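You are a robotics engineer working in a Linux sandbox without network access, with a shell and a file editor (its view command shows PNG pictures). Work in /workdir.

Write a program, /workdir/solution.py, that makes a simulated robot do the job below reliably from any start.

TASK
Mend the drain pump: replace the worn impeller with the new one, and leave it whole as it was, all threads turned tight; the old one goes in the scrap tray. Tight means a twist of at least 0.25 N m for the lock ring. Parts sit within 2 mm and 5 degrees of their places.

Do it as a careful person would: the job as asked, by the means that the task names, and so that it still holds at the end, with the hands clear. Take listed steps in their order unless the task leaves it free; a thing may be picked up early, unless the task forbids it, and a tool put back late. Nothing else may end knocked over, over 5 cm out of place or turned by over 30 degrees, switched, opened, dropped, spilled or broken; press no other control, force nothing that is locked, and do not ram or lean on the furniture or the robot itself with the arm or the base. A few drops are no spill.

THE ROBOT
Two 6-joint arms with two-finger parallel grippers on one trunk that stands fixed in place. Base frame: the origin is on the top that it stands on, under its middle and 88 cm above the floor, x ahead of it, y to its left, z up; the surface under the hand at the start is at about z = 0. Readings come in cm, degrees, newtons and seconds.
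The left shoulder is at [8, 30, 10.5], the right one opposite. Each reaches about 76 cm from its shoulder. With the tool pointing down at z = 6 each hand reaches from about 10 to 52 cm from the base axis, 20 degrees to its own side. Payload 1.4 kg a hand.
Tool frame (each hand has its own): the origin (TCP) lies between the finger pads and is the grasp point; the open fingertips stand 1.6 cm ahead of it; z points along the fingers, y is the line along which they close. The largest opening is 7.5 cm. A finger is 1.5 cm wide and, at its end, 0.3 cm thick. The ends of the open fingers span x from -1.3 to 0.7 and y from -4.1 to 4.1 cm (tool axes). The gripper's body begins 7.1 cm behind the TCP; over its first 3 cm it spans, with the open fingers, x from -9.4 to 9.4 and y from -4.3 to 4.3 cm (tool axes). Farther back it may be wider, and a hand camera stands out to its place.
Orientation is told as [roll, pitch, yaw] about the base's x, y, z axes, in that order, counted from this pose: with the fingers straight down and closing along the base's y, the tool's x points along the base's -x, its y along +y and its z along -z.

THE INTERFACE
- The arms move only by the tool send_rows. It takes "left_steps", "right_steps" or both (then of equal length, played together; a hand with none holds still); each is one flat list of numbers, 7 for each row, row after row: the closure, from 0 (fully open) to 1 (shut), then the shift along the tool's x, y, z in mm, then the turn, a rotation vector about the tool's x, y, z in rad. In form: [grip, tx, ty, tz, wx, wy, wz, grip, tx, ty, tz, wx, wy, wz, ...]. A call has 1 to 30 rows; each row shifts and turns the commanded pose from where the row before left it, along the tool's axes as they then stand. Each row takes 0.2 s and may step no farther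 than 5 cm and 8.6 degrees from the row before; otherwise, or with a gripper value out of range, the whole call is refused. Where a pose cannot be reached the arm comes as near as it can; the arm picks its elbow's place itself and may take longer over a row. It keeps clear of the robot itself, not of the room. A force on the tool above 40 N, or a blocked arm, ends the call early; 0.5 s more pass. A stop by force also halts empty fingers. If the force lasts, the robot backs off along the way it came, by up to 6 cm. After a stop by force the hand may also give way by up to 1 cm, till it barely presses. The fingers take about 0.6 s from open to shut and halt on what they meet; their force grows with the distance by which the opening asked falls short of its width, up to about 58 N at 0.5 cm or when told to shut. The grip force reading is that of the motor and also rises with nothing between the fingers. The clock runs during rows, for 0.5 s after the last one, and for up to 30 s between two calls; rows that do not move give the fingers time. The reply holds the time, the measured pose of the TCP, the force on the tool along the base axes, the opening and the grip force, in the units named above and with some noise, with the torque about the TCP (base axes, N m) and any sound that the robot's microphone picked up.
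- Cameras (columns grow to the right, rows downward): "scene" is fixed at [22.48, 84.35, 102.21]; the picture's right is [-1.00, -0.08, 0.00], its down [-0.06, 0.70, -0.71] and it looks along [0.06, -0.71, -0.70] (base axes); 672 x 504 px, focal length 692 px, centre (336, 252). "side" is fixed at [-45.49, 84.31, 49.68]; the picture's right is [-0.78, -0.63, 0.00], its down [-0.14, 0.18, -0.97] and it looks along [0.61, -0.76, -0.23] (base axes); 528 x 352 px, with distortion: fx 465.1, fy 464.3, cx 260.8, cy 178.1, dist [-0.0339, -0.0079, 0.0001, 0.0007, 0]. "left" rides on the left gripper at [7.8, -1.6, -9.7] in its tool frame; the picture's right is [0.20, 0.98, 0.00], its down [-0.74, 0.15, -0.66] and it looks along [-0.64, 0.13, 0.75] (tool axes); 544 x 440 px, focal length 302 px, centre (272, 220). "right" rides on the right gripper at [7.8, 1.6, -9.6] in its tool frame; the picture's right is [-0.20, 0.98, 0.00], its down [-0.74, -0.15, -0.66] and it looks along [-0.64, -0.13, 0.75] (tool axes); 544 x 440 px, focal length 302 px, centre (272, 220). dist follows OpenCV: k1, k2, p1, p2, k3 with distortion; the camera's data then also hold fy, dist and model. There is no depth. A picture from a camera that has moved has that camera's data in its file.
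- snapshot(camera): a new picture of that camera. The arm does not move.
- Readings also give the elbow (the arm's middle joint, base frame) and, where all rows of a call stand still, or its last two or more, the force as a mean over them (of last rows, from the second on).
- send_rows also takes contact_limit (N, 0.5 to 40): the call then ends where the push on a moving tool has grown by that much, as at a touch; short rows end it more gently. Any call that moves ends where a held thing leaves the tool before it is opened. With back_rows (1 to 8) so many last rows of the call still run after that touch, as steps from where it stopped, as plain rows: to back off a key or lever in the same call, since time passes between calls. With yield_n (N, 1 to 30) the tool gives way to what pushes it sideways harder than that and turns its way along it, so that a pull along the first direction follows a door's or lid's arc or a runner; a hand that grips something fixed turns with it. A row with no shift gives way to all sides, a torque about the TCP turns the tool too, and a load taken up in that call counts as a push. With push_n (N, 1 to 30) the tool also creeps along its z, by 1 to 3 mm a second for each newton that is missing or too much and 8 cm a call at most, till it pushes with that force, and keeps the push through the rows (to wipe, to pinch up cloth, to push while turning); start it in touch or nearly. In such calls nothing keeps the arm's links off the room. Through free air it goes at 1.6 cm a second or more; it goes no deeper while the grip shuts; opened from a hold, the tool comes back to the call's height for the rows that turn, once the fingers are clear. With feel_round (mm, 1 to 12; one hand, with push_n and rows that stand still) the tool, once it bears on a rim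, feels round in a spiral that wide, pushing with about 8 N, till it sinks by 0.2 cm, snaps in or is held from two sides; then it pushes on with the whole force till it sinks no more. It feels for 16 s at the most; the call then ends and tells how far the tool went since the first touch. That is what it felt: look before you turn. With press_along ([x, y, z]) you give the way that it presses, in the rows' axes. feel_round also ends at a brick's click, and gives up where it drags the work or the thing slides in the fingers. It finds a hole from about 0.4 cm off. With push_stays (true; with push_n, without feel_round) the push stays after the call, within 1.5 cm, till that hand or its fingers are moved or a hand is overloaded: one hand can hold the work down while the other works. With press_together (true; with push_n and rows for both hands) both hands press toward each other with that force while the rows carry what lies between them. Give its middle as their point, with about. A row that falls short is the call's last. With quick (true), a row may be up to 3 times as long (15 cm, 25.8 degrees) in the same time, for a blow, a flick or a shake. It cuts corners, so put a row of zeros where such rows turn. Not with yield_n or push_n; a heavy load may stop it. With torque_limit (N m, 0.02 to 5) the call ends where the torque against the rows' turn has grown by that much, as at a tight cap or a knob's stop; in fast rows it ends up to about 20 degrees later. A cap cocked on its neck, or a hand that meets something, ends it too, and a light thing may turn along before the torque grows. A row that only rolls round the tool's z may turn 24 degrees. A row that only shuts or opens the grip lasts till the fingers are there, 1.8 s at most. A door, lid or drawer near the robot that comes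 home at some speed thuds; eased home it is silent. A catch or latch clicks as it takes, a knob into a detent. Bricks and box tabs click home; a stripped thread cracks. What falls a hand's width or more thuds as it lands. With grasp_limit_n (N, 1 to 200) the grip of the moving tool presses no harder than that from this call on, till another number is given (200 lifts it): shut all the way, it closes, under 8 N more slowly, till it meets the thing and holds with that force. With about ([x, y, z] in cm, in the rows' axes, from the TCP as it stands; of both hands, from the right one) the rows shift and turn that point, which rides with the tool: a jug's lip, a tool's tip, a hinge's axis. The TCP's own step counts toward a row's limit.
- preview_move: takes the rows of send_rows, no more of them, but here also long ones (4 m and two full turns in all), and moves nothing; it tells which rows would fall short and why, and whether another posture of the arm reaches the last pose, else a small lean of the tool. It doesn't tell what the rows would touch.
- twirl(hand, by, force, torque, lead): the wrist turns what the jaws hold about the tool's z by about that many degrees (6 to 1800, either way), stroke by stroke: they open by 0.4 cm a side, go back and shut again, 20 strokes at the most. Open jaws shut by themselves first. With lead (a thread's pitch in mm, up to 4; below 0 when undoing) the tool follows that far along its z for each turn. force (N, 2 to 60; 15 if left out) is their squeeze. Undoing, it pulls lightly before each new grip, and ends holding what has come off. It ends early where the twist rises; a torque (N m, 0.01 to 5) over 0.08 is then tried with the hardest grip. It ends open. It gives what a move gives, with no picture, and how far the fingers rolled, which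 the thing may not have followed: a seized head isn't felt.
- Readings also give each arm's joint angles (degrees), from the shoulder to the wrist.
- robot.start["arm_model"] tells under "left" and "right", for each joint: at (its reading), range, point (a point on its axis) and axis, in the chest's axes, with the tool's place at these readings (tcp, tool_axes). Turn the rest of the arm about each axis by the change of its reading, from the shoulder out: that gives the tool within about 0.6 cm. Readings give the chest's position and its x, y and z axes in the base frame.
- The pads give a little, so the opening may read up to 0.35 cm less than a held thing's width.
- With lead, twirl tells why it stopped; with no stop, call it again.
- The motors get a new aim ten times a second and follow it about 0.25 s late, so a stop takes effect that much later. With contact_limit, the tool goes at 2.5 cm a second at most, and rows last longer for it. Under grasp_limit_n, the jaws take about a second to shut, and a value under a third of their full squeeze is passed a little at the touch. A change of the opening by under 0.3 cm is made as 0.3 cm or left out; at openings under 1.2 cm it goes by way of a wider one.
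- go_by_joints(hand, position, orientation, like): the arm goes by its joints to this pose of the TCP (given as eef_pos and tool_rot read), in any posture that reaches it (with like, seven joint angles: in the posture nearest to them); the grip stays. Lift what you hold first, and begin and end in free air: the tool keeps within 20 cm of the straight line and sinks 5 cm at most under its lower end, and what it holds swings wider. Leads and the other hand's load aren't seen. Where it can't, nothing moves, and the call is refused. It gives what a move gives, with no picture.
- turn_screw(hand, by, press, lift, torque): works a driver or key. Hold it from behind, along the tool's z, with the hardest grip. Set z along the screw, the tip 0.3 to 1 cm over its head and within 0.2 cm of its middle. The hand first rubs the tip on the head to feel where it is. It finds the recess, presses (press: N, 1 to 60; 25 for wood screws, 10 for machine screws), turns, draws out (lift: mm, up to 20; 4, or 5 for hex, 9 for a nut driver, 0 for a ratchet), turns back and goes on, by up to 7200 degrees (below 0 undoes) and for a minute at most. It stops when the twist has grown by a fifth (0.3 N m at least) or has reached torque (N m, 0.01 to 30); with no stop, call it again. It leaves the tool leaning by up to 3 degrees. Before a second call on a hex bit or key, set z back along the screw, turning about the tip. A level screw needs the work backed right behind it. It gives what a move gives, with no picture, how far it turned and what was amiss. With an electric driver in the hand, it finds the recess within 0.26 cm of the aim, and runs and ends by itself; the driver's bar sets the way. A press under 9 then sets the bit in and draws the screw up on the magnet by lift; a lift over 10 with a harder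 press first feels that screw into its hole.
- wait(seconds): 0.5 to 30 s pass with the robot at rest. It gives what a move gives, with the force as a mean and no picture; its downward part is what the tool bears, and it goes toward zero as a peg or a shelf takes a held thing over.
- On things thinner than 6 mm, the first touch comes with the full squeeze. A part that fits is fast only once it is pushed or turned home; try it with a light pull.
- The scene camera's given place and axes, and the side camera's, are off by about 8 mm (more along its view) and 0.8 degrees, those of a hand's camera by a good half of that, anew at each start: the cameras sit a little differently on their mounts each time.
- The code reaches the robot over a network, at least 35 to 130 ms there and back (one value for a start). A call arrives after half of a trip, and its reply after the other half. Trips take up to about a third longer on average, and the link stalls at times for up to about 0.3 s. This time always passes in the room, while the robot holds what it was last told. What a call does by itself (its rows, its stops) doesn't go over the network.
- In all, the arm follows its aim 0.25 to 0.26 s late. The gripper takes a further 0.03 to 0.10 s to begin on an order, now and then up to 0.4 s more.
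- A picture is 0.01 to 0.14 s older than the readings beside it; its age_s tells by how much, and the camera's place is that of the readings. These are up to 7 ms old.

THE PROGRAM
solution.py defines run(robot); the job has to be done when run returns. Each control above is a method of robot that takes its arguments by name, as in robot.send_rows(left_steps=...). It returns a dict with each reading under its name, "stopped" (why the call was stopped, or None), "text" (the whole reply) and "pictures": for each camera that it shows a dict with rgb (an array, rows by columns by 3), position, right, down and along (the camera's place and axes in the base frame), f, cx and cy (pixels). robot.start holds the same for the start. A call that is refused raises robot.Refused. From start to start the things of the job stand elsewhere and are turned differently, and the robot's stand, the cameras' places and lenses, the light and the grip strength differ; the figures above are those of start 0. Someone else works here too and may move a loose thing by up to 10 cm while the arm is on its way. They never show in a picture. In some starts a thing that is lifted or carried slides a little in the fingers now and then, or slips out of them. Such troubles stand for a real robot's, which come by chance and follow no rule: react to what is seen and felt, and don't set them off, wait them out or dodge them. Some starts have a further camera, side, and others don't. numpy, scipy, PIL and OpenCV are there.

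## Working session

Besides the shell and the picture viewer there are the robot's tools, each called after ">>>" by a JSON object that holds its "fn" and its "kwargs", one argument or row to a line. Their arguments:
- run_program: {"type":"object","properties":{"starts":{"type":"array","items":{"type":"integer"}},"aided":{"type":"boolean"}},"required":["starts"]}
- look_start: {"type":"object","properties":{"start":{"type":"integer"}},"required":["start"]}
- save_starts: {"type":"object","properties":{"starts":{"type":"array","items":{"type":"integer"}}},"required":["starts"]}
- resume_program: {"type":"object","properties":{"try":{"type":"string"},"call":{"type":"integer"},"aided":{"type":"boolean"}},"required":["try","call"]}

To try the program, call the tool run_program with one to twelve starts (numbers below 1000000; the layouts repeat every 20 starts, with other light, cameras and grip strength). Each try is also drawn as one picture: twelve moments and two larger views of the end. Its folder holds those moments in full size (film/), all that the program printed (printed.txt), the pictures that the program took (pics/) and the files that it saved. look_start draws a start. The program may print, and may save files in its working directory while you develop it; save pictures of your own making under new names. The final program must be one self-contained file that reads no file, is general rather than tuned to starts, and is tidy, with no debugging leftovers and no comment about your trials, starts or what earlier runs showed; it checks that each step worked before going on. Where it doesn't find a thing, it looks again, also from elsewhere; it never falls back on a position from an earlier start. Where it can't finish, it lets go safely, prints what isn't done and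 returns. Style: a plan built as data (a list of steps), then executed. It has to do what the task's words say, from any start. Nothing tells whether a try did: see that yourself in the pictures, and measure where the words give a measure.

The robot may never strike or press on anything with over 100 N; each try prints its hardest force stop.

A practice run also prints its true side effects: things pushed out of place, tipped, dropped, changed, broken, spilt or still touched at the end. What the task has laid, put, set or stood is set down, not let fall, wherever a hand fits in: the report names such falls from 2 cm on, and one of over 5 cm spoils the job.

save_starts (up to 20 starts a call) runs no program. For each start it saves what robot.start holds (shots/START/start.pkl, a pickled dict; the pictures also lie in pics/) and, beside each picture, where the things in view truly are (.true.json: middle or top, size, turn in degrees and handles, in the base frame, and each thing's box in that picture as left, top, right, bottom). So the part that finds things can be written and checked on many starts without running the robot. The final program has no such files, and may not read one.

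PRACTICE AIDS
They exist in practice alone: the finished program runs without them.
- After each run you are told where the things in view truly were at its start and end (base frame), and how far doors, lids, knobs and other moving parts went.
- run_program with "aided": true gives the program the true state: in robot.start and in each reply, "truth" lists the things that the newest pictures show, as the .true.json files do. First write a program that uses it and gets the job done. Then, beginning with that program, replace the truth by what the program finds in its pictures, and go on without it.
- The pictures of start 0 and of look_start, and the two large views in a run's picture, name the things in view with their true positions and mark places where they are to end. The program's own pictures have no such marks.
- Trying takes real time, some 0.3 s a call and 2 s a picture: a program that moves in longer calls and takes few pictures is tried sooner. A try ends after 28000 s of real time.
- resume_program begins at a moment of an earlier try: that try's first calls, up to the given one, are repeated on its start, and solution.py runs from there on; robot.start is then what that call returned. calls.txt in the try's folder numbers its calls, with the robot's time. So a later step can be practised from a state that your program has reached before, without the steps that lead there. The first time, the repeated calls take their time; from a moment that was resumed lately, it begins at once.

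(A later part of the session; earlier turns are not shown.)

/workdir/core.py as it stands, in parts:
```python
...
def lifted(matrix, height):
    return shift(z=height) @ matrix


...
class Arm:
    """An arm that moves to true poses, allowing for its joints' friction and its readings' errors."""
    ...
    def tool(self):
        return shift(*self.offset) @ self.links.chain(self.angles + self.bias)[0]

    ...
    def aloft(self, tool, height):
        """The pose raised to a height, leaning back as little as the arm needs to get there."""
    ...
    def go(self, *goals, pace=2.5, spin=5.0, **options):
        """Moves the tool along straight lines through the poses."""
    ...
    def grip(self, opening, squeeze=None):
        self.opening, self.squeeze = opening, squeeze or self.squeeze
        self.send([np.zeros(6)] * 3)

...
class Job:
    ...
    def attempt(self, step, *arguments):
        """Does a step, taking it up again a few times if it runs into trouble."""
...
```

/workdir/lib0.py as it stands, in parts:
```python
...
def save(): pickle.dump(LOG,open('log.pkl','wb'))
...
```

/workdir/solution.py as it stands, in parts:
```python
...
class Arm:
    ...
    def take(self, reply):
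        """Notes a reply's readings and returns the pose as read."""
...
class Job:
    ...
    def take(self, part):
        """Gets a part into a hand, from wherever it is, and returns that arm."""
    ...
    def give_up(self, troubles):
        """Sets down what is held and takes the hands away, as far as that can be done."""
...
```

View /workdir/runs/048_start45082/film.png

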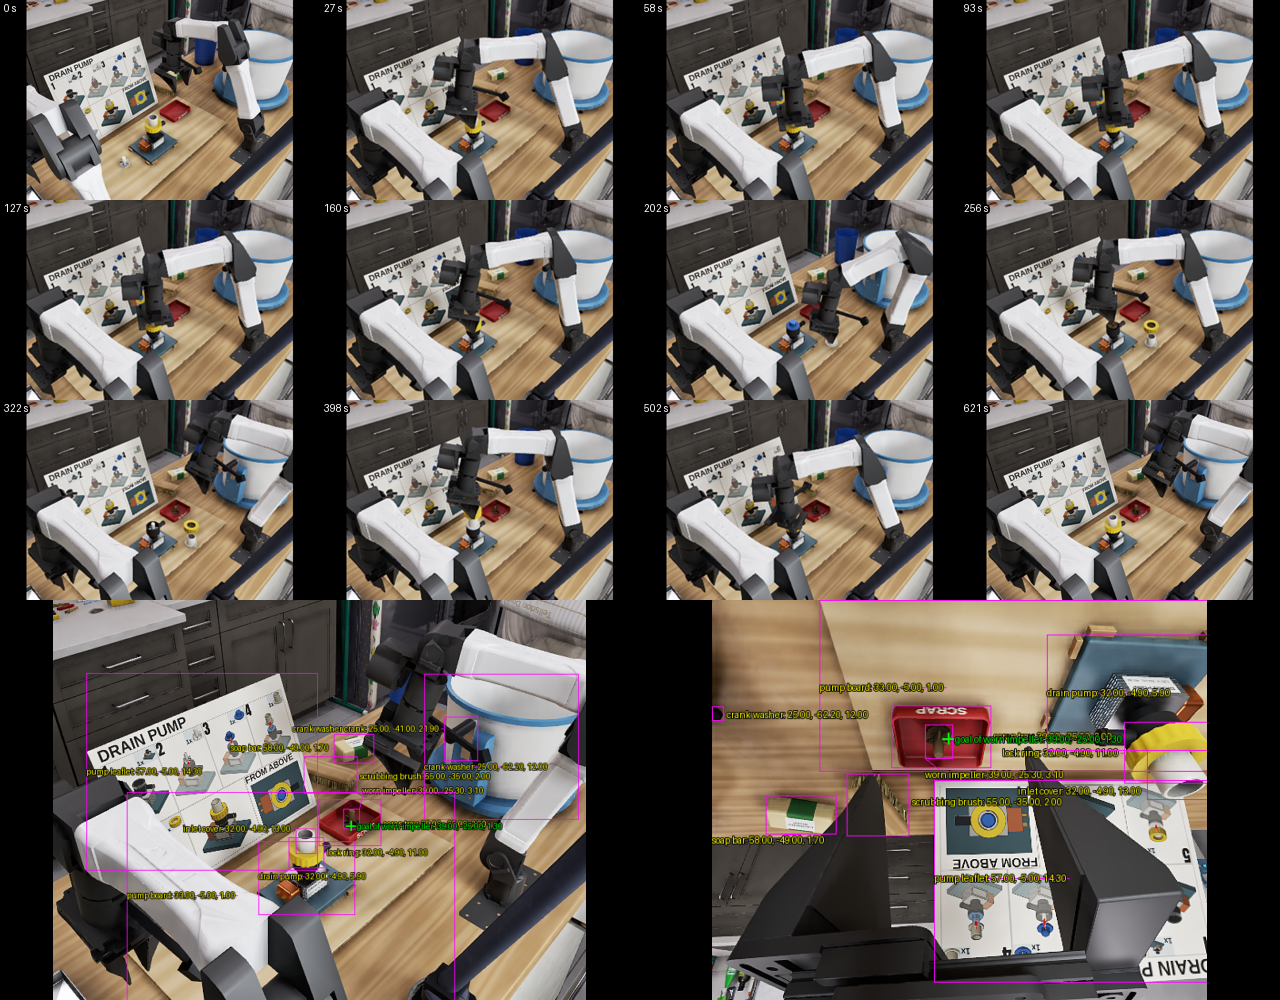

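```bash
cd /workdir; ls runs/048_start45082 runs/048_start45082/film | head -40
```

```text
runs/048_start45082:
calls.txt
film
film.png
pics
printed.txt
solution.py

runs/048_start45082/film:
00_0s.png
01_27s.png
02_58s.png
03_93s.png
04_127s.png
05_160s.png
06_202s.png
07_256s.png
08_322s.png
09_398s.png
10_502s.png
11_621s.png
```

```bash
cd /workdir && tail -25 runs/048_start45082/calls.txt | cut -c1-260; ls runs/048_start45082/pics | tail -5; ls runs/048_start45082/pics | wc -l
python - <<'E'
from PIL import Image
import glob
runs=sorted(glob.glob('runs/048_*'))
W,H=448,336
sheet=Image.new('RGB',(W*4,H*3))
for i,r in enumerate(runs):
    f=sorted(glob.glob(r+'/film/*.png'))[-1]
    im=Image.open(f).convert('RGB')
    w,h=im.size
    im=im.crop((int(w*.2),int(h*.3),int(w*.8),int(h*.9))).resize((W,H),Image.LANCZOS)
    sheet.paste(im,((i%4)*W,(i//4)*H))
sheet.save('v/ends048.png')
E
```

```text
355 573.9 s send_rows
356 579.3 s send_rows
357 579.5 s snapshot
358 580.8 s send_rows
359 581.6 s send_rows
360 583.2 s send_rows
361 590.9 s send_rows
362 591.7 s send_rows
363 593.1 s send_rows
364 597.4 s send_rows
365 597.5 s snapshot
366 598.8 s send_rows
367 599.6 s send_rows
368 601.0 s send_rows
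369 602.7 s send_rows
370 604.3 s send_rows
371 606.1 s send_rows
372 608.0 s send_rows
373 609.8 s send_rows
374 610.6 s send_rows
375 612.1 s send_rows
376 612.2 s snapshot
377 618.1 s send_rows
378 618.2 s snapshot
379 620.5 s send_rows
408_right.png
419_right.json
419_right.png
421_right.json
421_right.png
212
```

View /workdir/v/ends048.png

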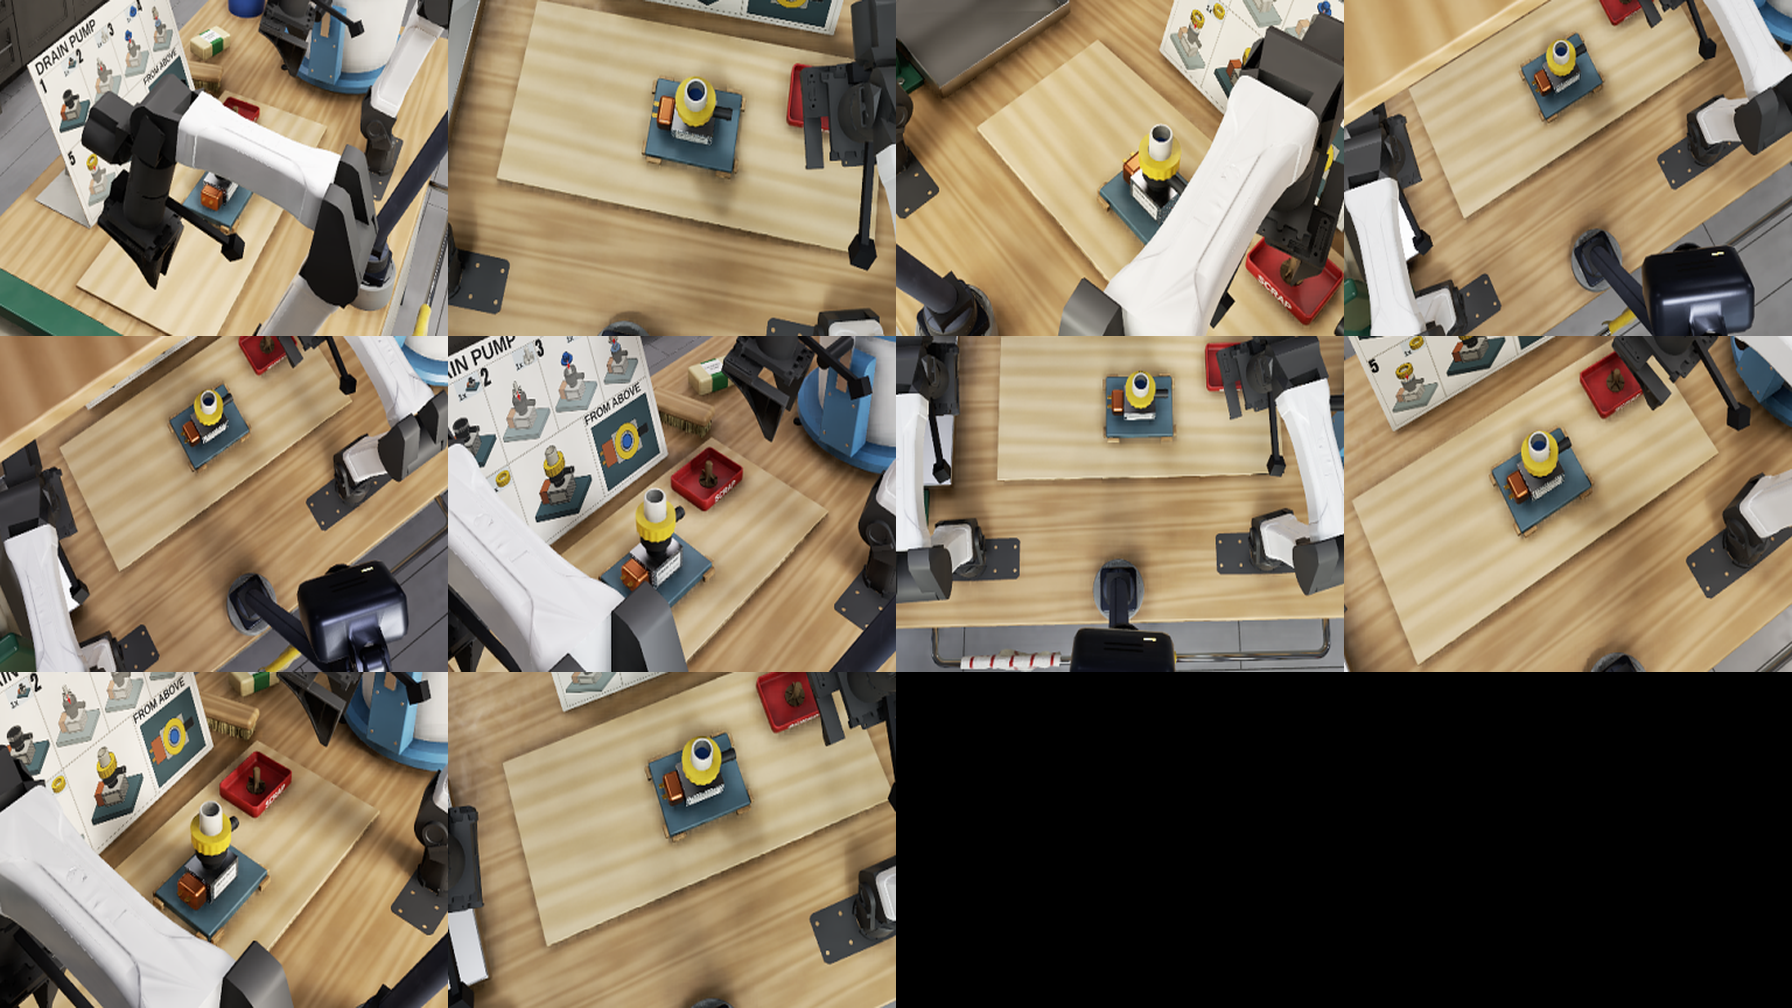

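```bash
cd /workdir && python - <<'E'
from PIL import Image
import glob
r='runs/048_start48085'
fs=sorted(glob.glob(r+'/pics/*_right.png'))
print(len(fs))
sel=fs[20:80:2]
W,H=272,220
sheet=Image.new('RGB',(W*6,H*5))
from PIL import ImageDraw
for i,f in enumerate(sel):
    im=Image.open(f).convert('RGB').resize((W,H))
    ImageDraw.Draw(im).text((3,3),f[-13:],fill=(255,0,255))
    sheet.paste(im,((i%6)*W,(i//6)*H))
sheet.save('v/a.png')
E
```

```text
89
```

View /workdir/v/a.png

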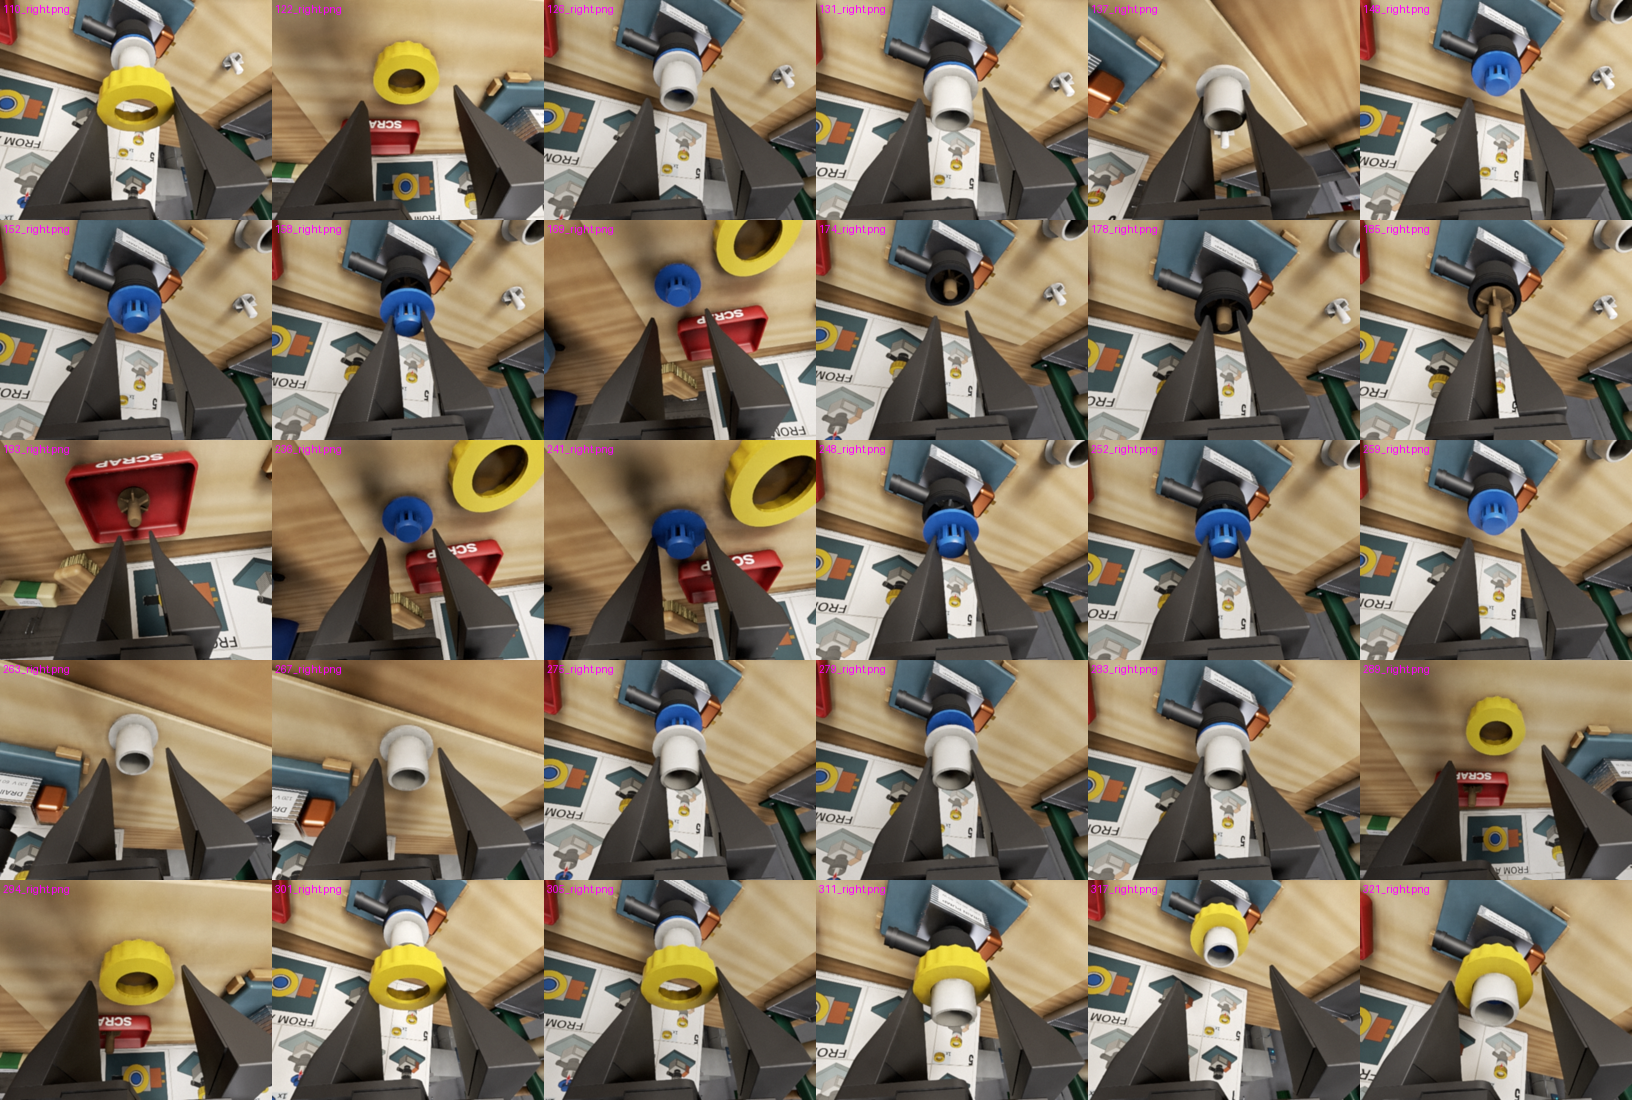

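```bash
cd /workdir && cat dev.py && cat stub_solution.py && cat s_pull.py && cat lg.sh && ls runs/046_start9050/*.pkl; ls runs | tail -25
```

```text
import sys,json,pickle,time,os,traceback,importlib.util,numpy as np,cv2
sys.path.insert(0,'/workdir')
import core as c
np.set_printoptions(precision=2,suppress=True,linewidth=250)
CFG=json.load(open('/workdir/devcfg.json'))
OUT=open('log.txt','w')
def log(*a): print(*a,file=OUT,flush=True)
SHORT={'lock ring':'R','inlet cover':'C','coin trap':'T','worn impeller':'W','new impeller':'N','drain pump':'P','scrap tray':'S'}
STD=('time_s','left_','right_','chest','right joints','left joints')
class Proxy:
    def __init__(s,r): s.r=r;s.start=r.start;s.Refused=r.Refused;s.n=CFG.get('call',0);s.prev={};s.job=None;s.snaps=[]
    def __getattr__(s,name):
        def f(**kw):
            r=getattr(s.r,name)(**kw);s.n+=1
            T={SHORT[t['name']]:(tuple(t['centre']),t['yaw'],t['tilt']) for t in r.get('truth',[]) if t['name'] in SHORT}
            ch=' '.join(f"{k}{list(v[0])}y{v[1]:.0f}t{v[2]}" for k,v in T.items() if s.prev.get(k)!=v);s.prev.update(T)
            if name=='preview_move':
                log(f"#{s.n} preview {r['text'][:200]}");return r
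            if name=='snapshot':
                log(f"#{s.n} snap {kw['camera']} {ch}");return r
            h='left' if 'left_steps' in kw else 'right';st=kw.get(h+'_steps',[0])
            ex=[l for l in r['text'].split('\n') if l and not l.startswith(STD)] if r['stopped'] or 'reach' in r['text'] or 'sound' in r['text'] or 'hear' in r['text'] else ''
            if ex: ex=' | '.join(ex).replace('the commanded pose is now the measured one','RESET').replace('(right hand)','').replace('(left hand)','')
            fr=[f.name for f in traceback.extract_stack() if f.filename.endswith('core.py')]
            log(f"#{s.n} t{r['time_s']:.0f} {h[0]} {'/'.join(fr[-5:-2]) if fr[-2:]!=['grip','send'] else 'grip'} n{len(st)//7} p{r[h+'_eef_pos']} F{r[h+'_ft_force']} T{r[h+'_torque']} g{r[h+'_finger_gap']}/{r[h+'_gripper_force']} {ch} {ex or ''}")
            return r
        return f
NF=[0]
ofit=c.View.fit
def fit(self,pieces,guess,spread,pivot=0.0,behind=(),before=(),reach=10,**kw):
    f=ofit(self,pieces,guess,spread,pivot,behind,before,reach,**kw)
    self.__dict__.setdefault('fits',[]).append((pieces,guess,spread,pivot,behind,before,reach,f));return f
c.View.fit=fit
VIEWS=[]
olook=c.Arm.look
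def look(self,*a,**k):
    v=olook(self,*a,**k);VIEWS.append((self.robot.n,v,self.mount.copy(),self.tool,self.gap,self.side,dict(self.robot.prev)));flush(2);return v
c.Arm.look=look
def flush(keep=0):
    os.makedirs('fits',exist_ok=True)
    while len(VIEWS)>keep:
        n,v,mount,tool,gap,side,truth=VIEWS.pop(0)
        pickle.dump(dict(n=n,fits=v.__dict__.get('fits',[]),mount=mount,tool=tool,gap=gap,side=side,truth=truth,rgb=np.clip(v.rgb*255+.5,0,255).astype(np.uint8),focal=v.focal,centre=v.centre,camera=v.camera),open(f'fits/{n:03d}.pkl','wb'))
ofollow=c.Arm.follow
def follow(self,path,*a,**k):
    first=self.angles.copy();st=self.friction.state.copy();c0=self.links.solve(self.command,first)
    r=ofollow(self,path,*a,**k)
    if len(path):
        c1=self.links.solve(self.command,self.angles)
        JOINT.append(dict(n=self.robot.n,side=self.side,first=first,path=np.array(path),c0=c0,c1=c1,end=self.angles.copy(),state=st,touching=k.get('touching',False),rest=k.get('rest',2),stopped=r,held=self.held and self.held.name))
        pickle.dump(JOINT,open('joints.pkl','wb'))
    return r
JOINT=[]
c.Arm.follow=follow
def P(T): return 'None' if T is None else f"{T[:3,3]} ax{np.degrees(T[:2,2]).round(1)}"
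def wrap(name,fn):
    if not hasattr(c.Job,name): return
    o=getattr(c.Job,name)
    def w(self,*a,**k):
        r=o(self,*a,**k)
        try: log('      ',name,fn(self,r,*a))
        except Exception as e: log('      ',name,'logerr',e)
        return r
    setattr(c.Job,name,w)
def lastfit(v,n=1):
    f=max((x[-1] for x in v.fits[-n:]),key=lambda f:f.support*f.share);return f"sup{f.support:.0f} sh{f.share:.2f}"
rel=lambda j,T: None if T is None else c.shift(-j.pump[0,3],-j.pump[1,3])@T
wrap('sight_pump',lambda j,r,arm,*a: f"{lastfit(r)} off{arm.offset} bias{arm.bias[3:]} tcp{rel(j,arm.tool)[:3,3]}")
wrap('sight_load',lambda j,r,arm,*a: f"sup{r.support:.0f} sh{r.share:.2f} grasp{arm.grasp[:3,3]} pitch{np.degrees(np.arcsin(arm.grasp[0,2])):.1f} at{P(rel(j,arm.load))}")
wrap('sight_seated',lambda j,r,arm,part,v,*a: P(rel(j,r))+' '+lastfit(v,5))
wrap('sight_loose',lambda j,r,arm,part,v,*a: f"{part.name} {P(r)} {lastfit(v,3)}")
wrap('sight_tray',lambda j,r,arm,v,*a: f'{r} {P(j.tray)} {lastfit(v,3)}')
wrap('scrap_share',lambda j,r: f'{r:.3f}')
wrap('best_grasp',lambda j,r,*a: f'{r[0].side} swing{c.bearing(r[1])-r[0].heading(r[1][:3,3]):.0f} tilt{180-c.slant(r[2]):.0f}')
PARTS={p.name:p for p in(c.WORN,c.NEW,c.TRAP,c.COVER,c.RING)}
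class Pk(pickle.Pickler):
    def persistent_id(s,o): return o.name if isinstance(o,c.Part) else 'robot' if isinstance(o,Proxy) else None
def run(robot):
    px=Proxy(robot);first=0;c.print=lambda *a:(print(px.n,*a),log('!!',*a))
    if CFG.get('ckpt'):
        class Un(pickle.Unpickler):
            def persistent_load(s,k): return px if k=='robot' else PARTS[k]
        first,job=Un(open('/workdir/runs/'+CFG['ckpt'],'rb')).load()
    else: job=c.Job(px)
    t0=time.time();plan=c.PLAN
    try:
        if CFG.get('script'):
            exec(open('/workdir/'+CFG['script']).read(),dict(globals(),job=job,px=px));plan=[]
        for k,(name,step,*args) in list(enumerate(plan))[first:CFG.get('stop',99)]:
            Pk(open(f'ck{k:02d}_{px.n}.pkl','wb')).dump((k,job));log('==',k,name,f'{time.time()-t0:.0f}s',job.right.friction.state.T.ravel())
            (job.attempt(getattr(c.Job,step.__name__),*args) if hasattr(job,'attempt') else step(job,*args))
        print('done',px.n,f'{time.time()-t0:.0f}s')
    except Exception as e:
        log(traceback.format_exc());print('FAILED',px.n,repr(e))
    flush()
import sys;sys.path.insert(0,'/workdir')
for m in('dev','core'): sys.modules.pop(m,None)
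from dev import run
arm=job.right;part=c.WORN
obring=arm.bring
def bring(*places,**k):
    z=arm.load[2,3]
    for h in np.arange(1.0,4.1,.3):
        obring(job.over_pump(arm,z+h),pace=.6,touching=True);print(round(h,1),round(arm.load[2,3]-z,2),arm.force,'pop' in arm.text)
        if 'pop' in arm.text: break
arm.bring=bring
job.lift_off(arm,part)
#!/bin/bash
# lg.sh run from to : compact log between call numbers
awk -v a=$2 -v b=$3 '/^#/{n=substr($1,2)+0} n>=a&&n<=b' runs/$1/log.txt | grep -v 'snap [a-z]* $' | sed -E 's/ off\[[^]]*\] bias\[[^]]*\]//; s/, / /g; s/ +/ /g; s/\[ /[/g; s/ \]/]/g' | cut -c1-${4:-230}
runs/046_start9050/ck00_0.pkl
runs/046_start9050/ck01_3.pkl
runs/046_start9050/ck02_5.pkl
runs/046_start9050/ck03_9.pkl
runs/046_start9050/ck04_11.pkl
runs/046_start9050/ck05_76.pkl
runs/046_start9050/ck06_97.pkl
runs/046_start9050/ck07_118.pkl
runs/046_start9050/ck08_139.pkl
runs/046_start9050/ck09_162.pkl
runs/046_start9050/ck10_193.pkl
runs/046_start9050/ck11_219.pkl
runs/046_start9050/ck12_244.pkl
runs/046_start9050/ck13_270.pkl
runs/046_start9050/ck14_344.pkl
runs/046_start9050/ck15_346.pkl
runs/046_start9050/joints.pkl
042_start27067
043_start27067
044_start4043
045_start19059
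046_start22062
046_start27067
046_start33072
046_start34073
046_start35074
046_start36075
046_start37076
046_start4043
046_start7047
046_start9050
047_start9050
048_start40077
048_start41078
048_start42079
048_start43080
048_start44081
048_start45082
048_start46083
048_start47084
048_start48085
048_start49086
```

```bash
cd /workdir && cp solution.py final_v8.py && cp stub_solution.py solution.py && cat > s_giveup.py <<'E'
troubles=(c.Trouble,px.Refused)
arm=job.take(c.COVER)
print('held',arm.held.name)
job.give_up(troubles)
print('after',job.right.held,job.left.held,job.right.resting,job.left.resting,job.right.gap,[p.name for p in job.places])
E
echo '{"ckpt":"046_start9050/ck06_97.pkl","call":97,"script":"s_giveup.py"}' > devcfg.json
```

```text
(no output)
```

>>> {"fn": "resume_program", "kwargs": {
  "try": "046_start9050",
  "call": 97,
  "aided": true
}}

```text
start 9050: the program ran to its end; ended at 208 s after 22 calls; force stops 0; side effects: none; picture: runs/049_start9050/film.png
truly, at the start (base frame, cm): inlet cover middle [32.0, -5.0, 13.0], turned -90.0 degrees; new impeller middle [28.5, 7.7, 2.7], turned 100.0 degrees; lock ring middle [32.0, -5.0, 11.0], turned -90.0 degrees; scrap top [39.0, -25.0, 1.3], turned -90.0 degrees; scrap tray middle [39.0, -25.0, 2.0], turned -90.0 degrees; wringer crank middle [34.5, 47.0, 14.5], turned to 0.0 degrees (shut 0.0, open 360.0); scrubbing brush middle [55.0, -35.0, 2.0], turned -165.0 degrees; wringer top roller middle [33.0, 47.0, 19.9], turned to -0.0 degrees (shut 0.0, open 360.0); crank washer crank middle [25.0, -41.0, 21.9], turned to -0.0 degrees (shut 0.0, open 360.0); drain pump middle [32.0, -5.0, 5.9], turned -90.0 degrees; pump board middle [33.0, -5.0, 1.0], turned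 -90.0 degrees; soap bar middle [58.0, -49.0, 1.7], turned -110.0 degrees; pump leaflet middle [59.5, -6.1, 14.3], turned -91.0 degrees; crank washer middle [25.0, -62.2, 12.0], turned 90.0 degrees
truly, at the end (base frame, cm): coin trap middle [32.0, -5.0, 11.6], turned -91.0 degrees; inlet cover middle [22.7, -15.6, 2.7], turned -93.0 degrees; new impeller middle [28.5, 7.7, 2.7], turned 100.0 degrees; lock ring middle [27.6, -21.7, 1.9], turned -75.0 degrees; worn impeller middle [32.0, -5.0, 10.3], turned -90.0 degrees; scrap top [39.0, -25.0, 1.3], turned -90.0 degrees; crank washer crank middle [25.0, -41.0, 21.9], turned to -0.0 degrees (shut 0.0, open 360.0); wringer top roller middle [33.0, 47.0, 19.9], turned to -0.0 degrees (shut 0.0, open 360.0); wringer crank middle [34.5, 47.0, 14.5], turned to 0.0 degrees (shut 0.0, open 360.0); scrap tray middle [39.0, -25.0, 2.0], turned -90.0 degrees; drain pump middle [32.0, -5.0, 5.9], turned -90.0 degrees; pump board middle [33.0, -5.0, 1.0], turned -90.0 degrees; scrubbing brush middle [55.0, -35.0, 2.0], turned -165.0 degrees; crank washer middle [25.0, -62.2, 12.0], turned 90.0 degrees; pump leaflet middle [59.5, -6.1, 14.3], turned -91.0 degrees; soap bar middle [58.0, -49.0, 1.7], turned -110.0 degrees
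truly, parts that move: wringer crank turns from 0 (shut) to 360 (open) degrees: 0 at the start, 0 to 0 on the way, 0 at the end; wringer top roller turns from 0 (shut) to 360 (open) degrees: -0 at the start, -0 to -0 on the way, -0 at the end; crank washer crank turns from 0 (shut) to 360 (open) degrees: -0 at the start, -0 to -0 on the way, -0 at the end
held inlet cover
after None None True True 4.99 ['new impeller', 'lock ring', 'inlet cover']
done 119 33s
```

```bash
cd /workdir && cat > s_drop.py <<'E'
# lets each listed part go once, `h` cm above where it was taken
drops={tuple(k.split(':')):v for k,v in CFG['drops'].items()}
obring=c.Arm.bring
def bring(self,*places,**k):
    who=traceback.extract_stack()[-2].name
    key=(self.held.name,who)
    if key in drops and who in('lift_off','pick_up'):
        h=drops.pop(key);part=self.held
        obring(self,c.lifted(self.load,h),pace=.6,touching=True)
        self.held=None;self.grip(part.width+1.0);self.held=part;log('!! DROPPED',part.name,h)
        self.grip(0.0) if False else None
        self.opening=0.0
        places=[c.lifted(self.load,3.0)]
        self.held=None;self.opening=part.width+1.0;self.go(self.aloft(self.tool,self.tool[2,3]+2.0));self.held=part;self.grip(0.0)
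    return obring(self,*places,**k)
c.Arm.bring=bring
for k,(name,step,*args) in list(enumerate(c.PLAN))[CFG['first']:CFG.get('stop',99)]:
    log('==',k,name);job.attempt(step,*args)
print('all done')
E
echo '{"ckpt":"046_start9050/ck05_76.pkl","call":76,"script":"s_drop.py","first":5,"stop":13,"drops":{"lock ring:lift_off":2.5,"inlet cover:lift_off":2.0,"coin trap:lift_off":2.0,"worn impeller:lift_off":3.0,"new impeller:pick_up":3,"coin trap:pick_up":3,"inlet cover:pick_up":3,"lock ring:pick_up":3}}' > devcfg.json
```

```text
(no output)
```

>>> {"fn": "resume_program", "kwargs": {
  "try": "046_start9050",
  "call": 76,
  "aided": true
}}

```text
start 9050: the program ran to its end; ended at 738 s after 415 calls; force stops 0; side effects: none; picture: runs/050_start9050/film.png
truly, at the start (base frame, cm): inlet cover middle [32.0, -5.0, 13.0], turned -90.0 degrees; new impeller middle [28.5, 7.7, 2.7], turned 100.0 degrees; lock ring middle [32.0, -5.0, 11.0], turned -90.0 degrees; scrap top [39.0, -25.0, 1.3], turned -90.0 degrees; scrap tray middle [39.0, -25.0, 2.0], turned -90.0 degrees; wringer crank middle [34.5, 47.0, 14.5], turned to 0.0 degrees (shut 0.0, open 360.0); scrubbing brush middle [55.0, -35.0, 2.0], turned -165.0 degrees; wringer top roller middle [33.0, 47.0, 19.9], turned to -0.0 degrees (shut 0.0, open 360.0); crank washer crank middle [25.0, -41.0, 21.9], turned to -0.0 degrees (shut 0.0, open 360.0); drain pump middle [32.0, -5.0, 5.9], turned -90.0 degrees; pump board middle [33.0, -5.0, 1.0], turned -90.0 degrees; soap bar middle [58.0, -49.0, 1.7], turned -110.0 degrees; pump leaflet middle [59.5, -6.1, 14.3], turned -91.0 degrees; crank washer middle [25.0, -62.2, 12.0], turned 90.0 degrees
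truly, at the end (base frame, cm): coin trap middle [32.0, -5.0, 11.6], turned -148.0 degrees; inlet cover middle [32.0, -5.0, 13.0], turned -142.0 degrees; new impeller middle [32.0, -5.0, 10.3], turned 119.0 degrees; lock ring middle [32.0, -5.0, 11.6], turned -53.0 degrees; worn impeller middle [39.0, -25.2, 3.1], turned -124.0 degrees; scrap top [39.0, -25.0, 1.3], turned -90.0 degrees; drain pump middle [32.0, -5.0, 5.9], turned -90.0 degrees; pump board middle [33.0, -5.0, 1.0], turned -90.0 degrees; wringer top roller middle [33.0, 47.0, 19.9], turned to -0.0 degrees (shut 0.0, open 360.0); wringer crank middle [34.5, 47.0, 14.5], turned to 0.0 degrees (shut 0.0, open 360.0); scrap tray middle [39.0, -25.0, 2.0], turned -90.0 degrees; pump leaflet middle [59.5, -6.1, 14.3], turned -91.0 degrees; crank washer crank middle [25.0, -41.0, 21.9], turned to -0.0 degrees (shut 0.0, open 360.0); scrubbing brush middle [55.0, -35.0, 2.0], turned -165.0 degrees
truly, parts that move: wringer crank turns from 0 (shut) to 360 (open) degrees: 0 at the start, 0 to 0 on the way, 0 at the end; wringer top roller turns from 0 (shut) to 360 (open) degrees: -0 at the start, -0 to -0 on the way, -0 at the end; crank washer crank turns from 0 (shut) to 360 (open) degrees: -0 at the start, -0 to -0 on the way, -0 at the end
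90   the lock ring slipped from the fingers
149   the inlet cover slipped from the fingers
208   the coin trap slipped from the fingers
270   the worn impeller slipped from the fingers
334   the new impeller slipped from the fingers
381   the coin trap slipped from the fingers
422   the inlet cover slipped from the fingers
463   the lock ring slipped from the fingers
all done
done 491 559s
```

```bash
cd /workdir && cat > sheet.py <<'E'
import sys,glob,os
from PIL import Image,ImageDraw
r,a,b=sys.argv[1],int(sys.argv[2]),int(sys.argv[3]);out=sys.argv[4] if len(sys.argv)>4 else 'v/a.png'
fs=[f for f in sorted(glob.glob('runs/'+r+'/pics/*.png')) if a<=int(os.path.basename(f)[:3])<=b]
W,H=326,264;C=5
sheet=Image.new('RGB',(W*C,H*((len(fs)+C-1)//C)))
for i,f in enumerate(fs):
    im=Image.open(f).convert('RGB').resize((W,H),Image.LANCZOS)
    ImageDraw.Draw(im).text((3,3),os.path.basename(f),fill=(255,0,255))
    sheet.paste(im,((i%C)*W,(i//C)*H))
sheet.save(out);print(len(fs))
E
python sheet.py 048_start43080 255 305 v/a.png; python sheet.py 048_start47084 230 290 v/b.png
```

```text
21
22
```

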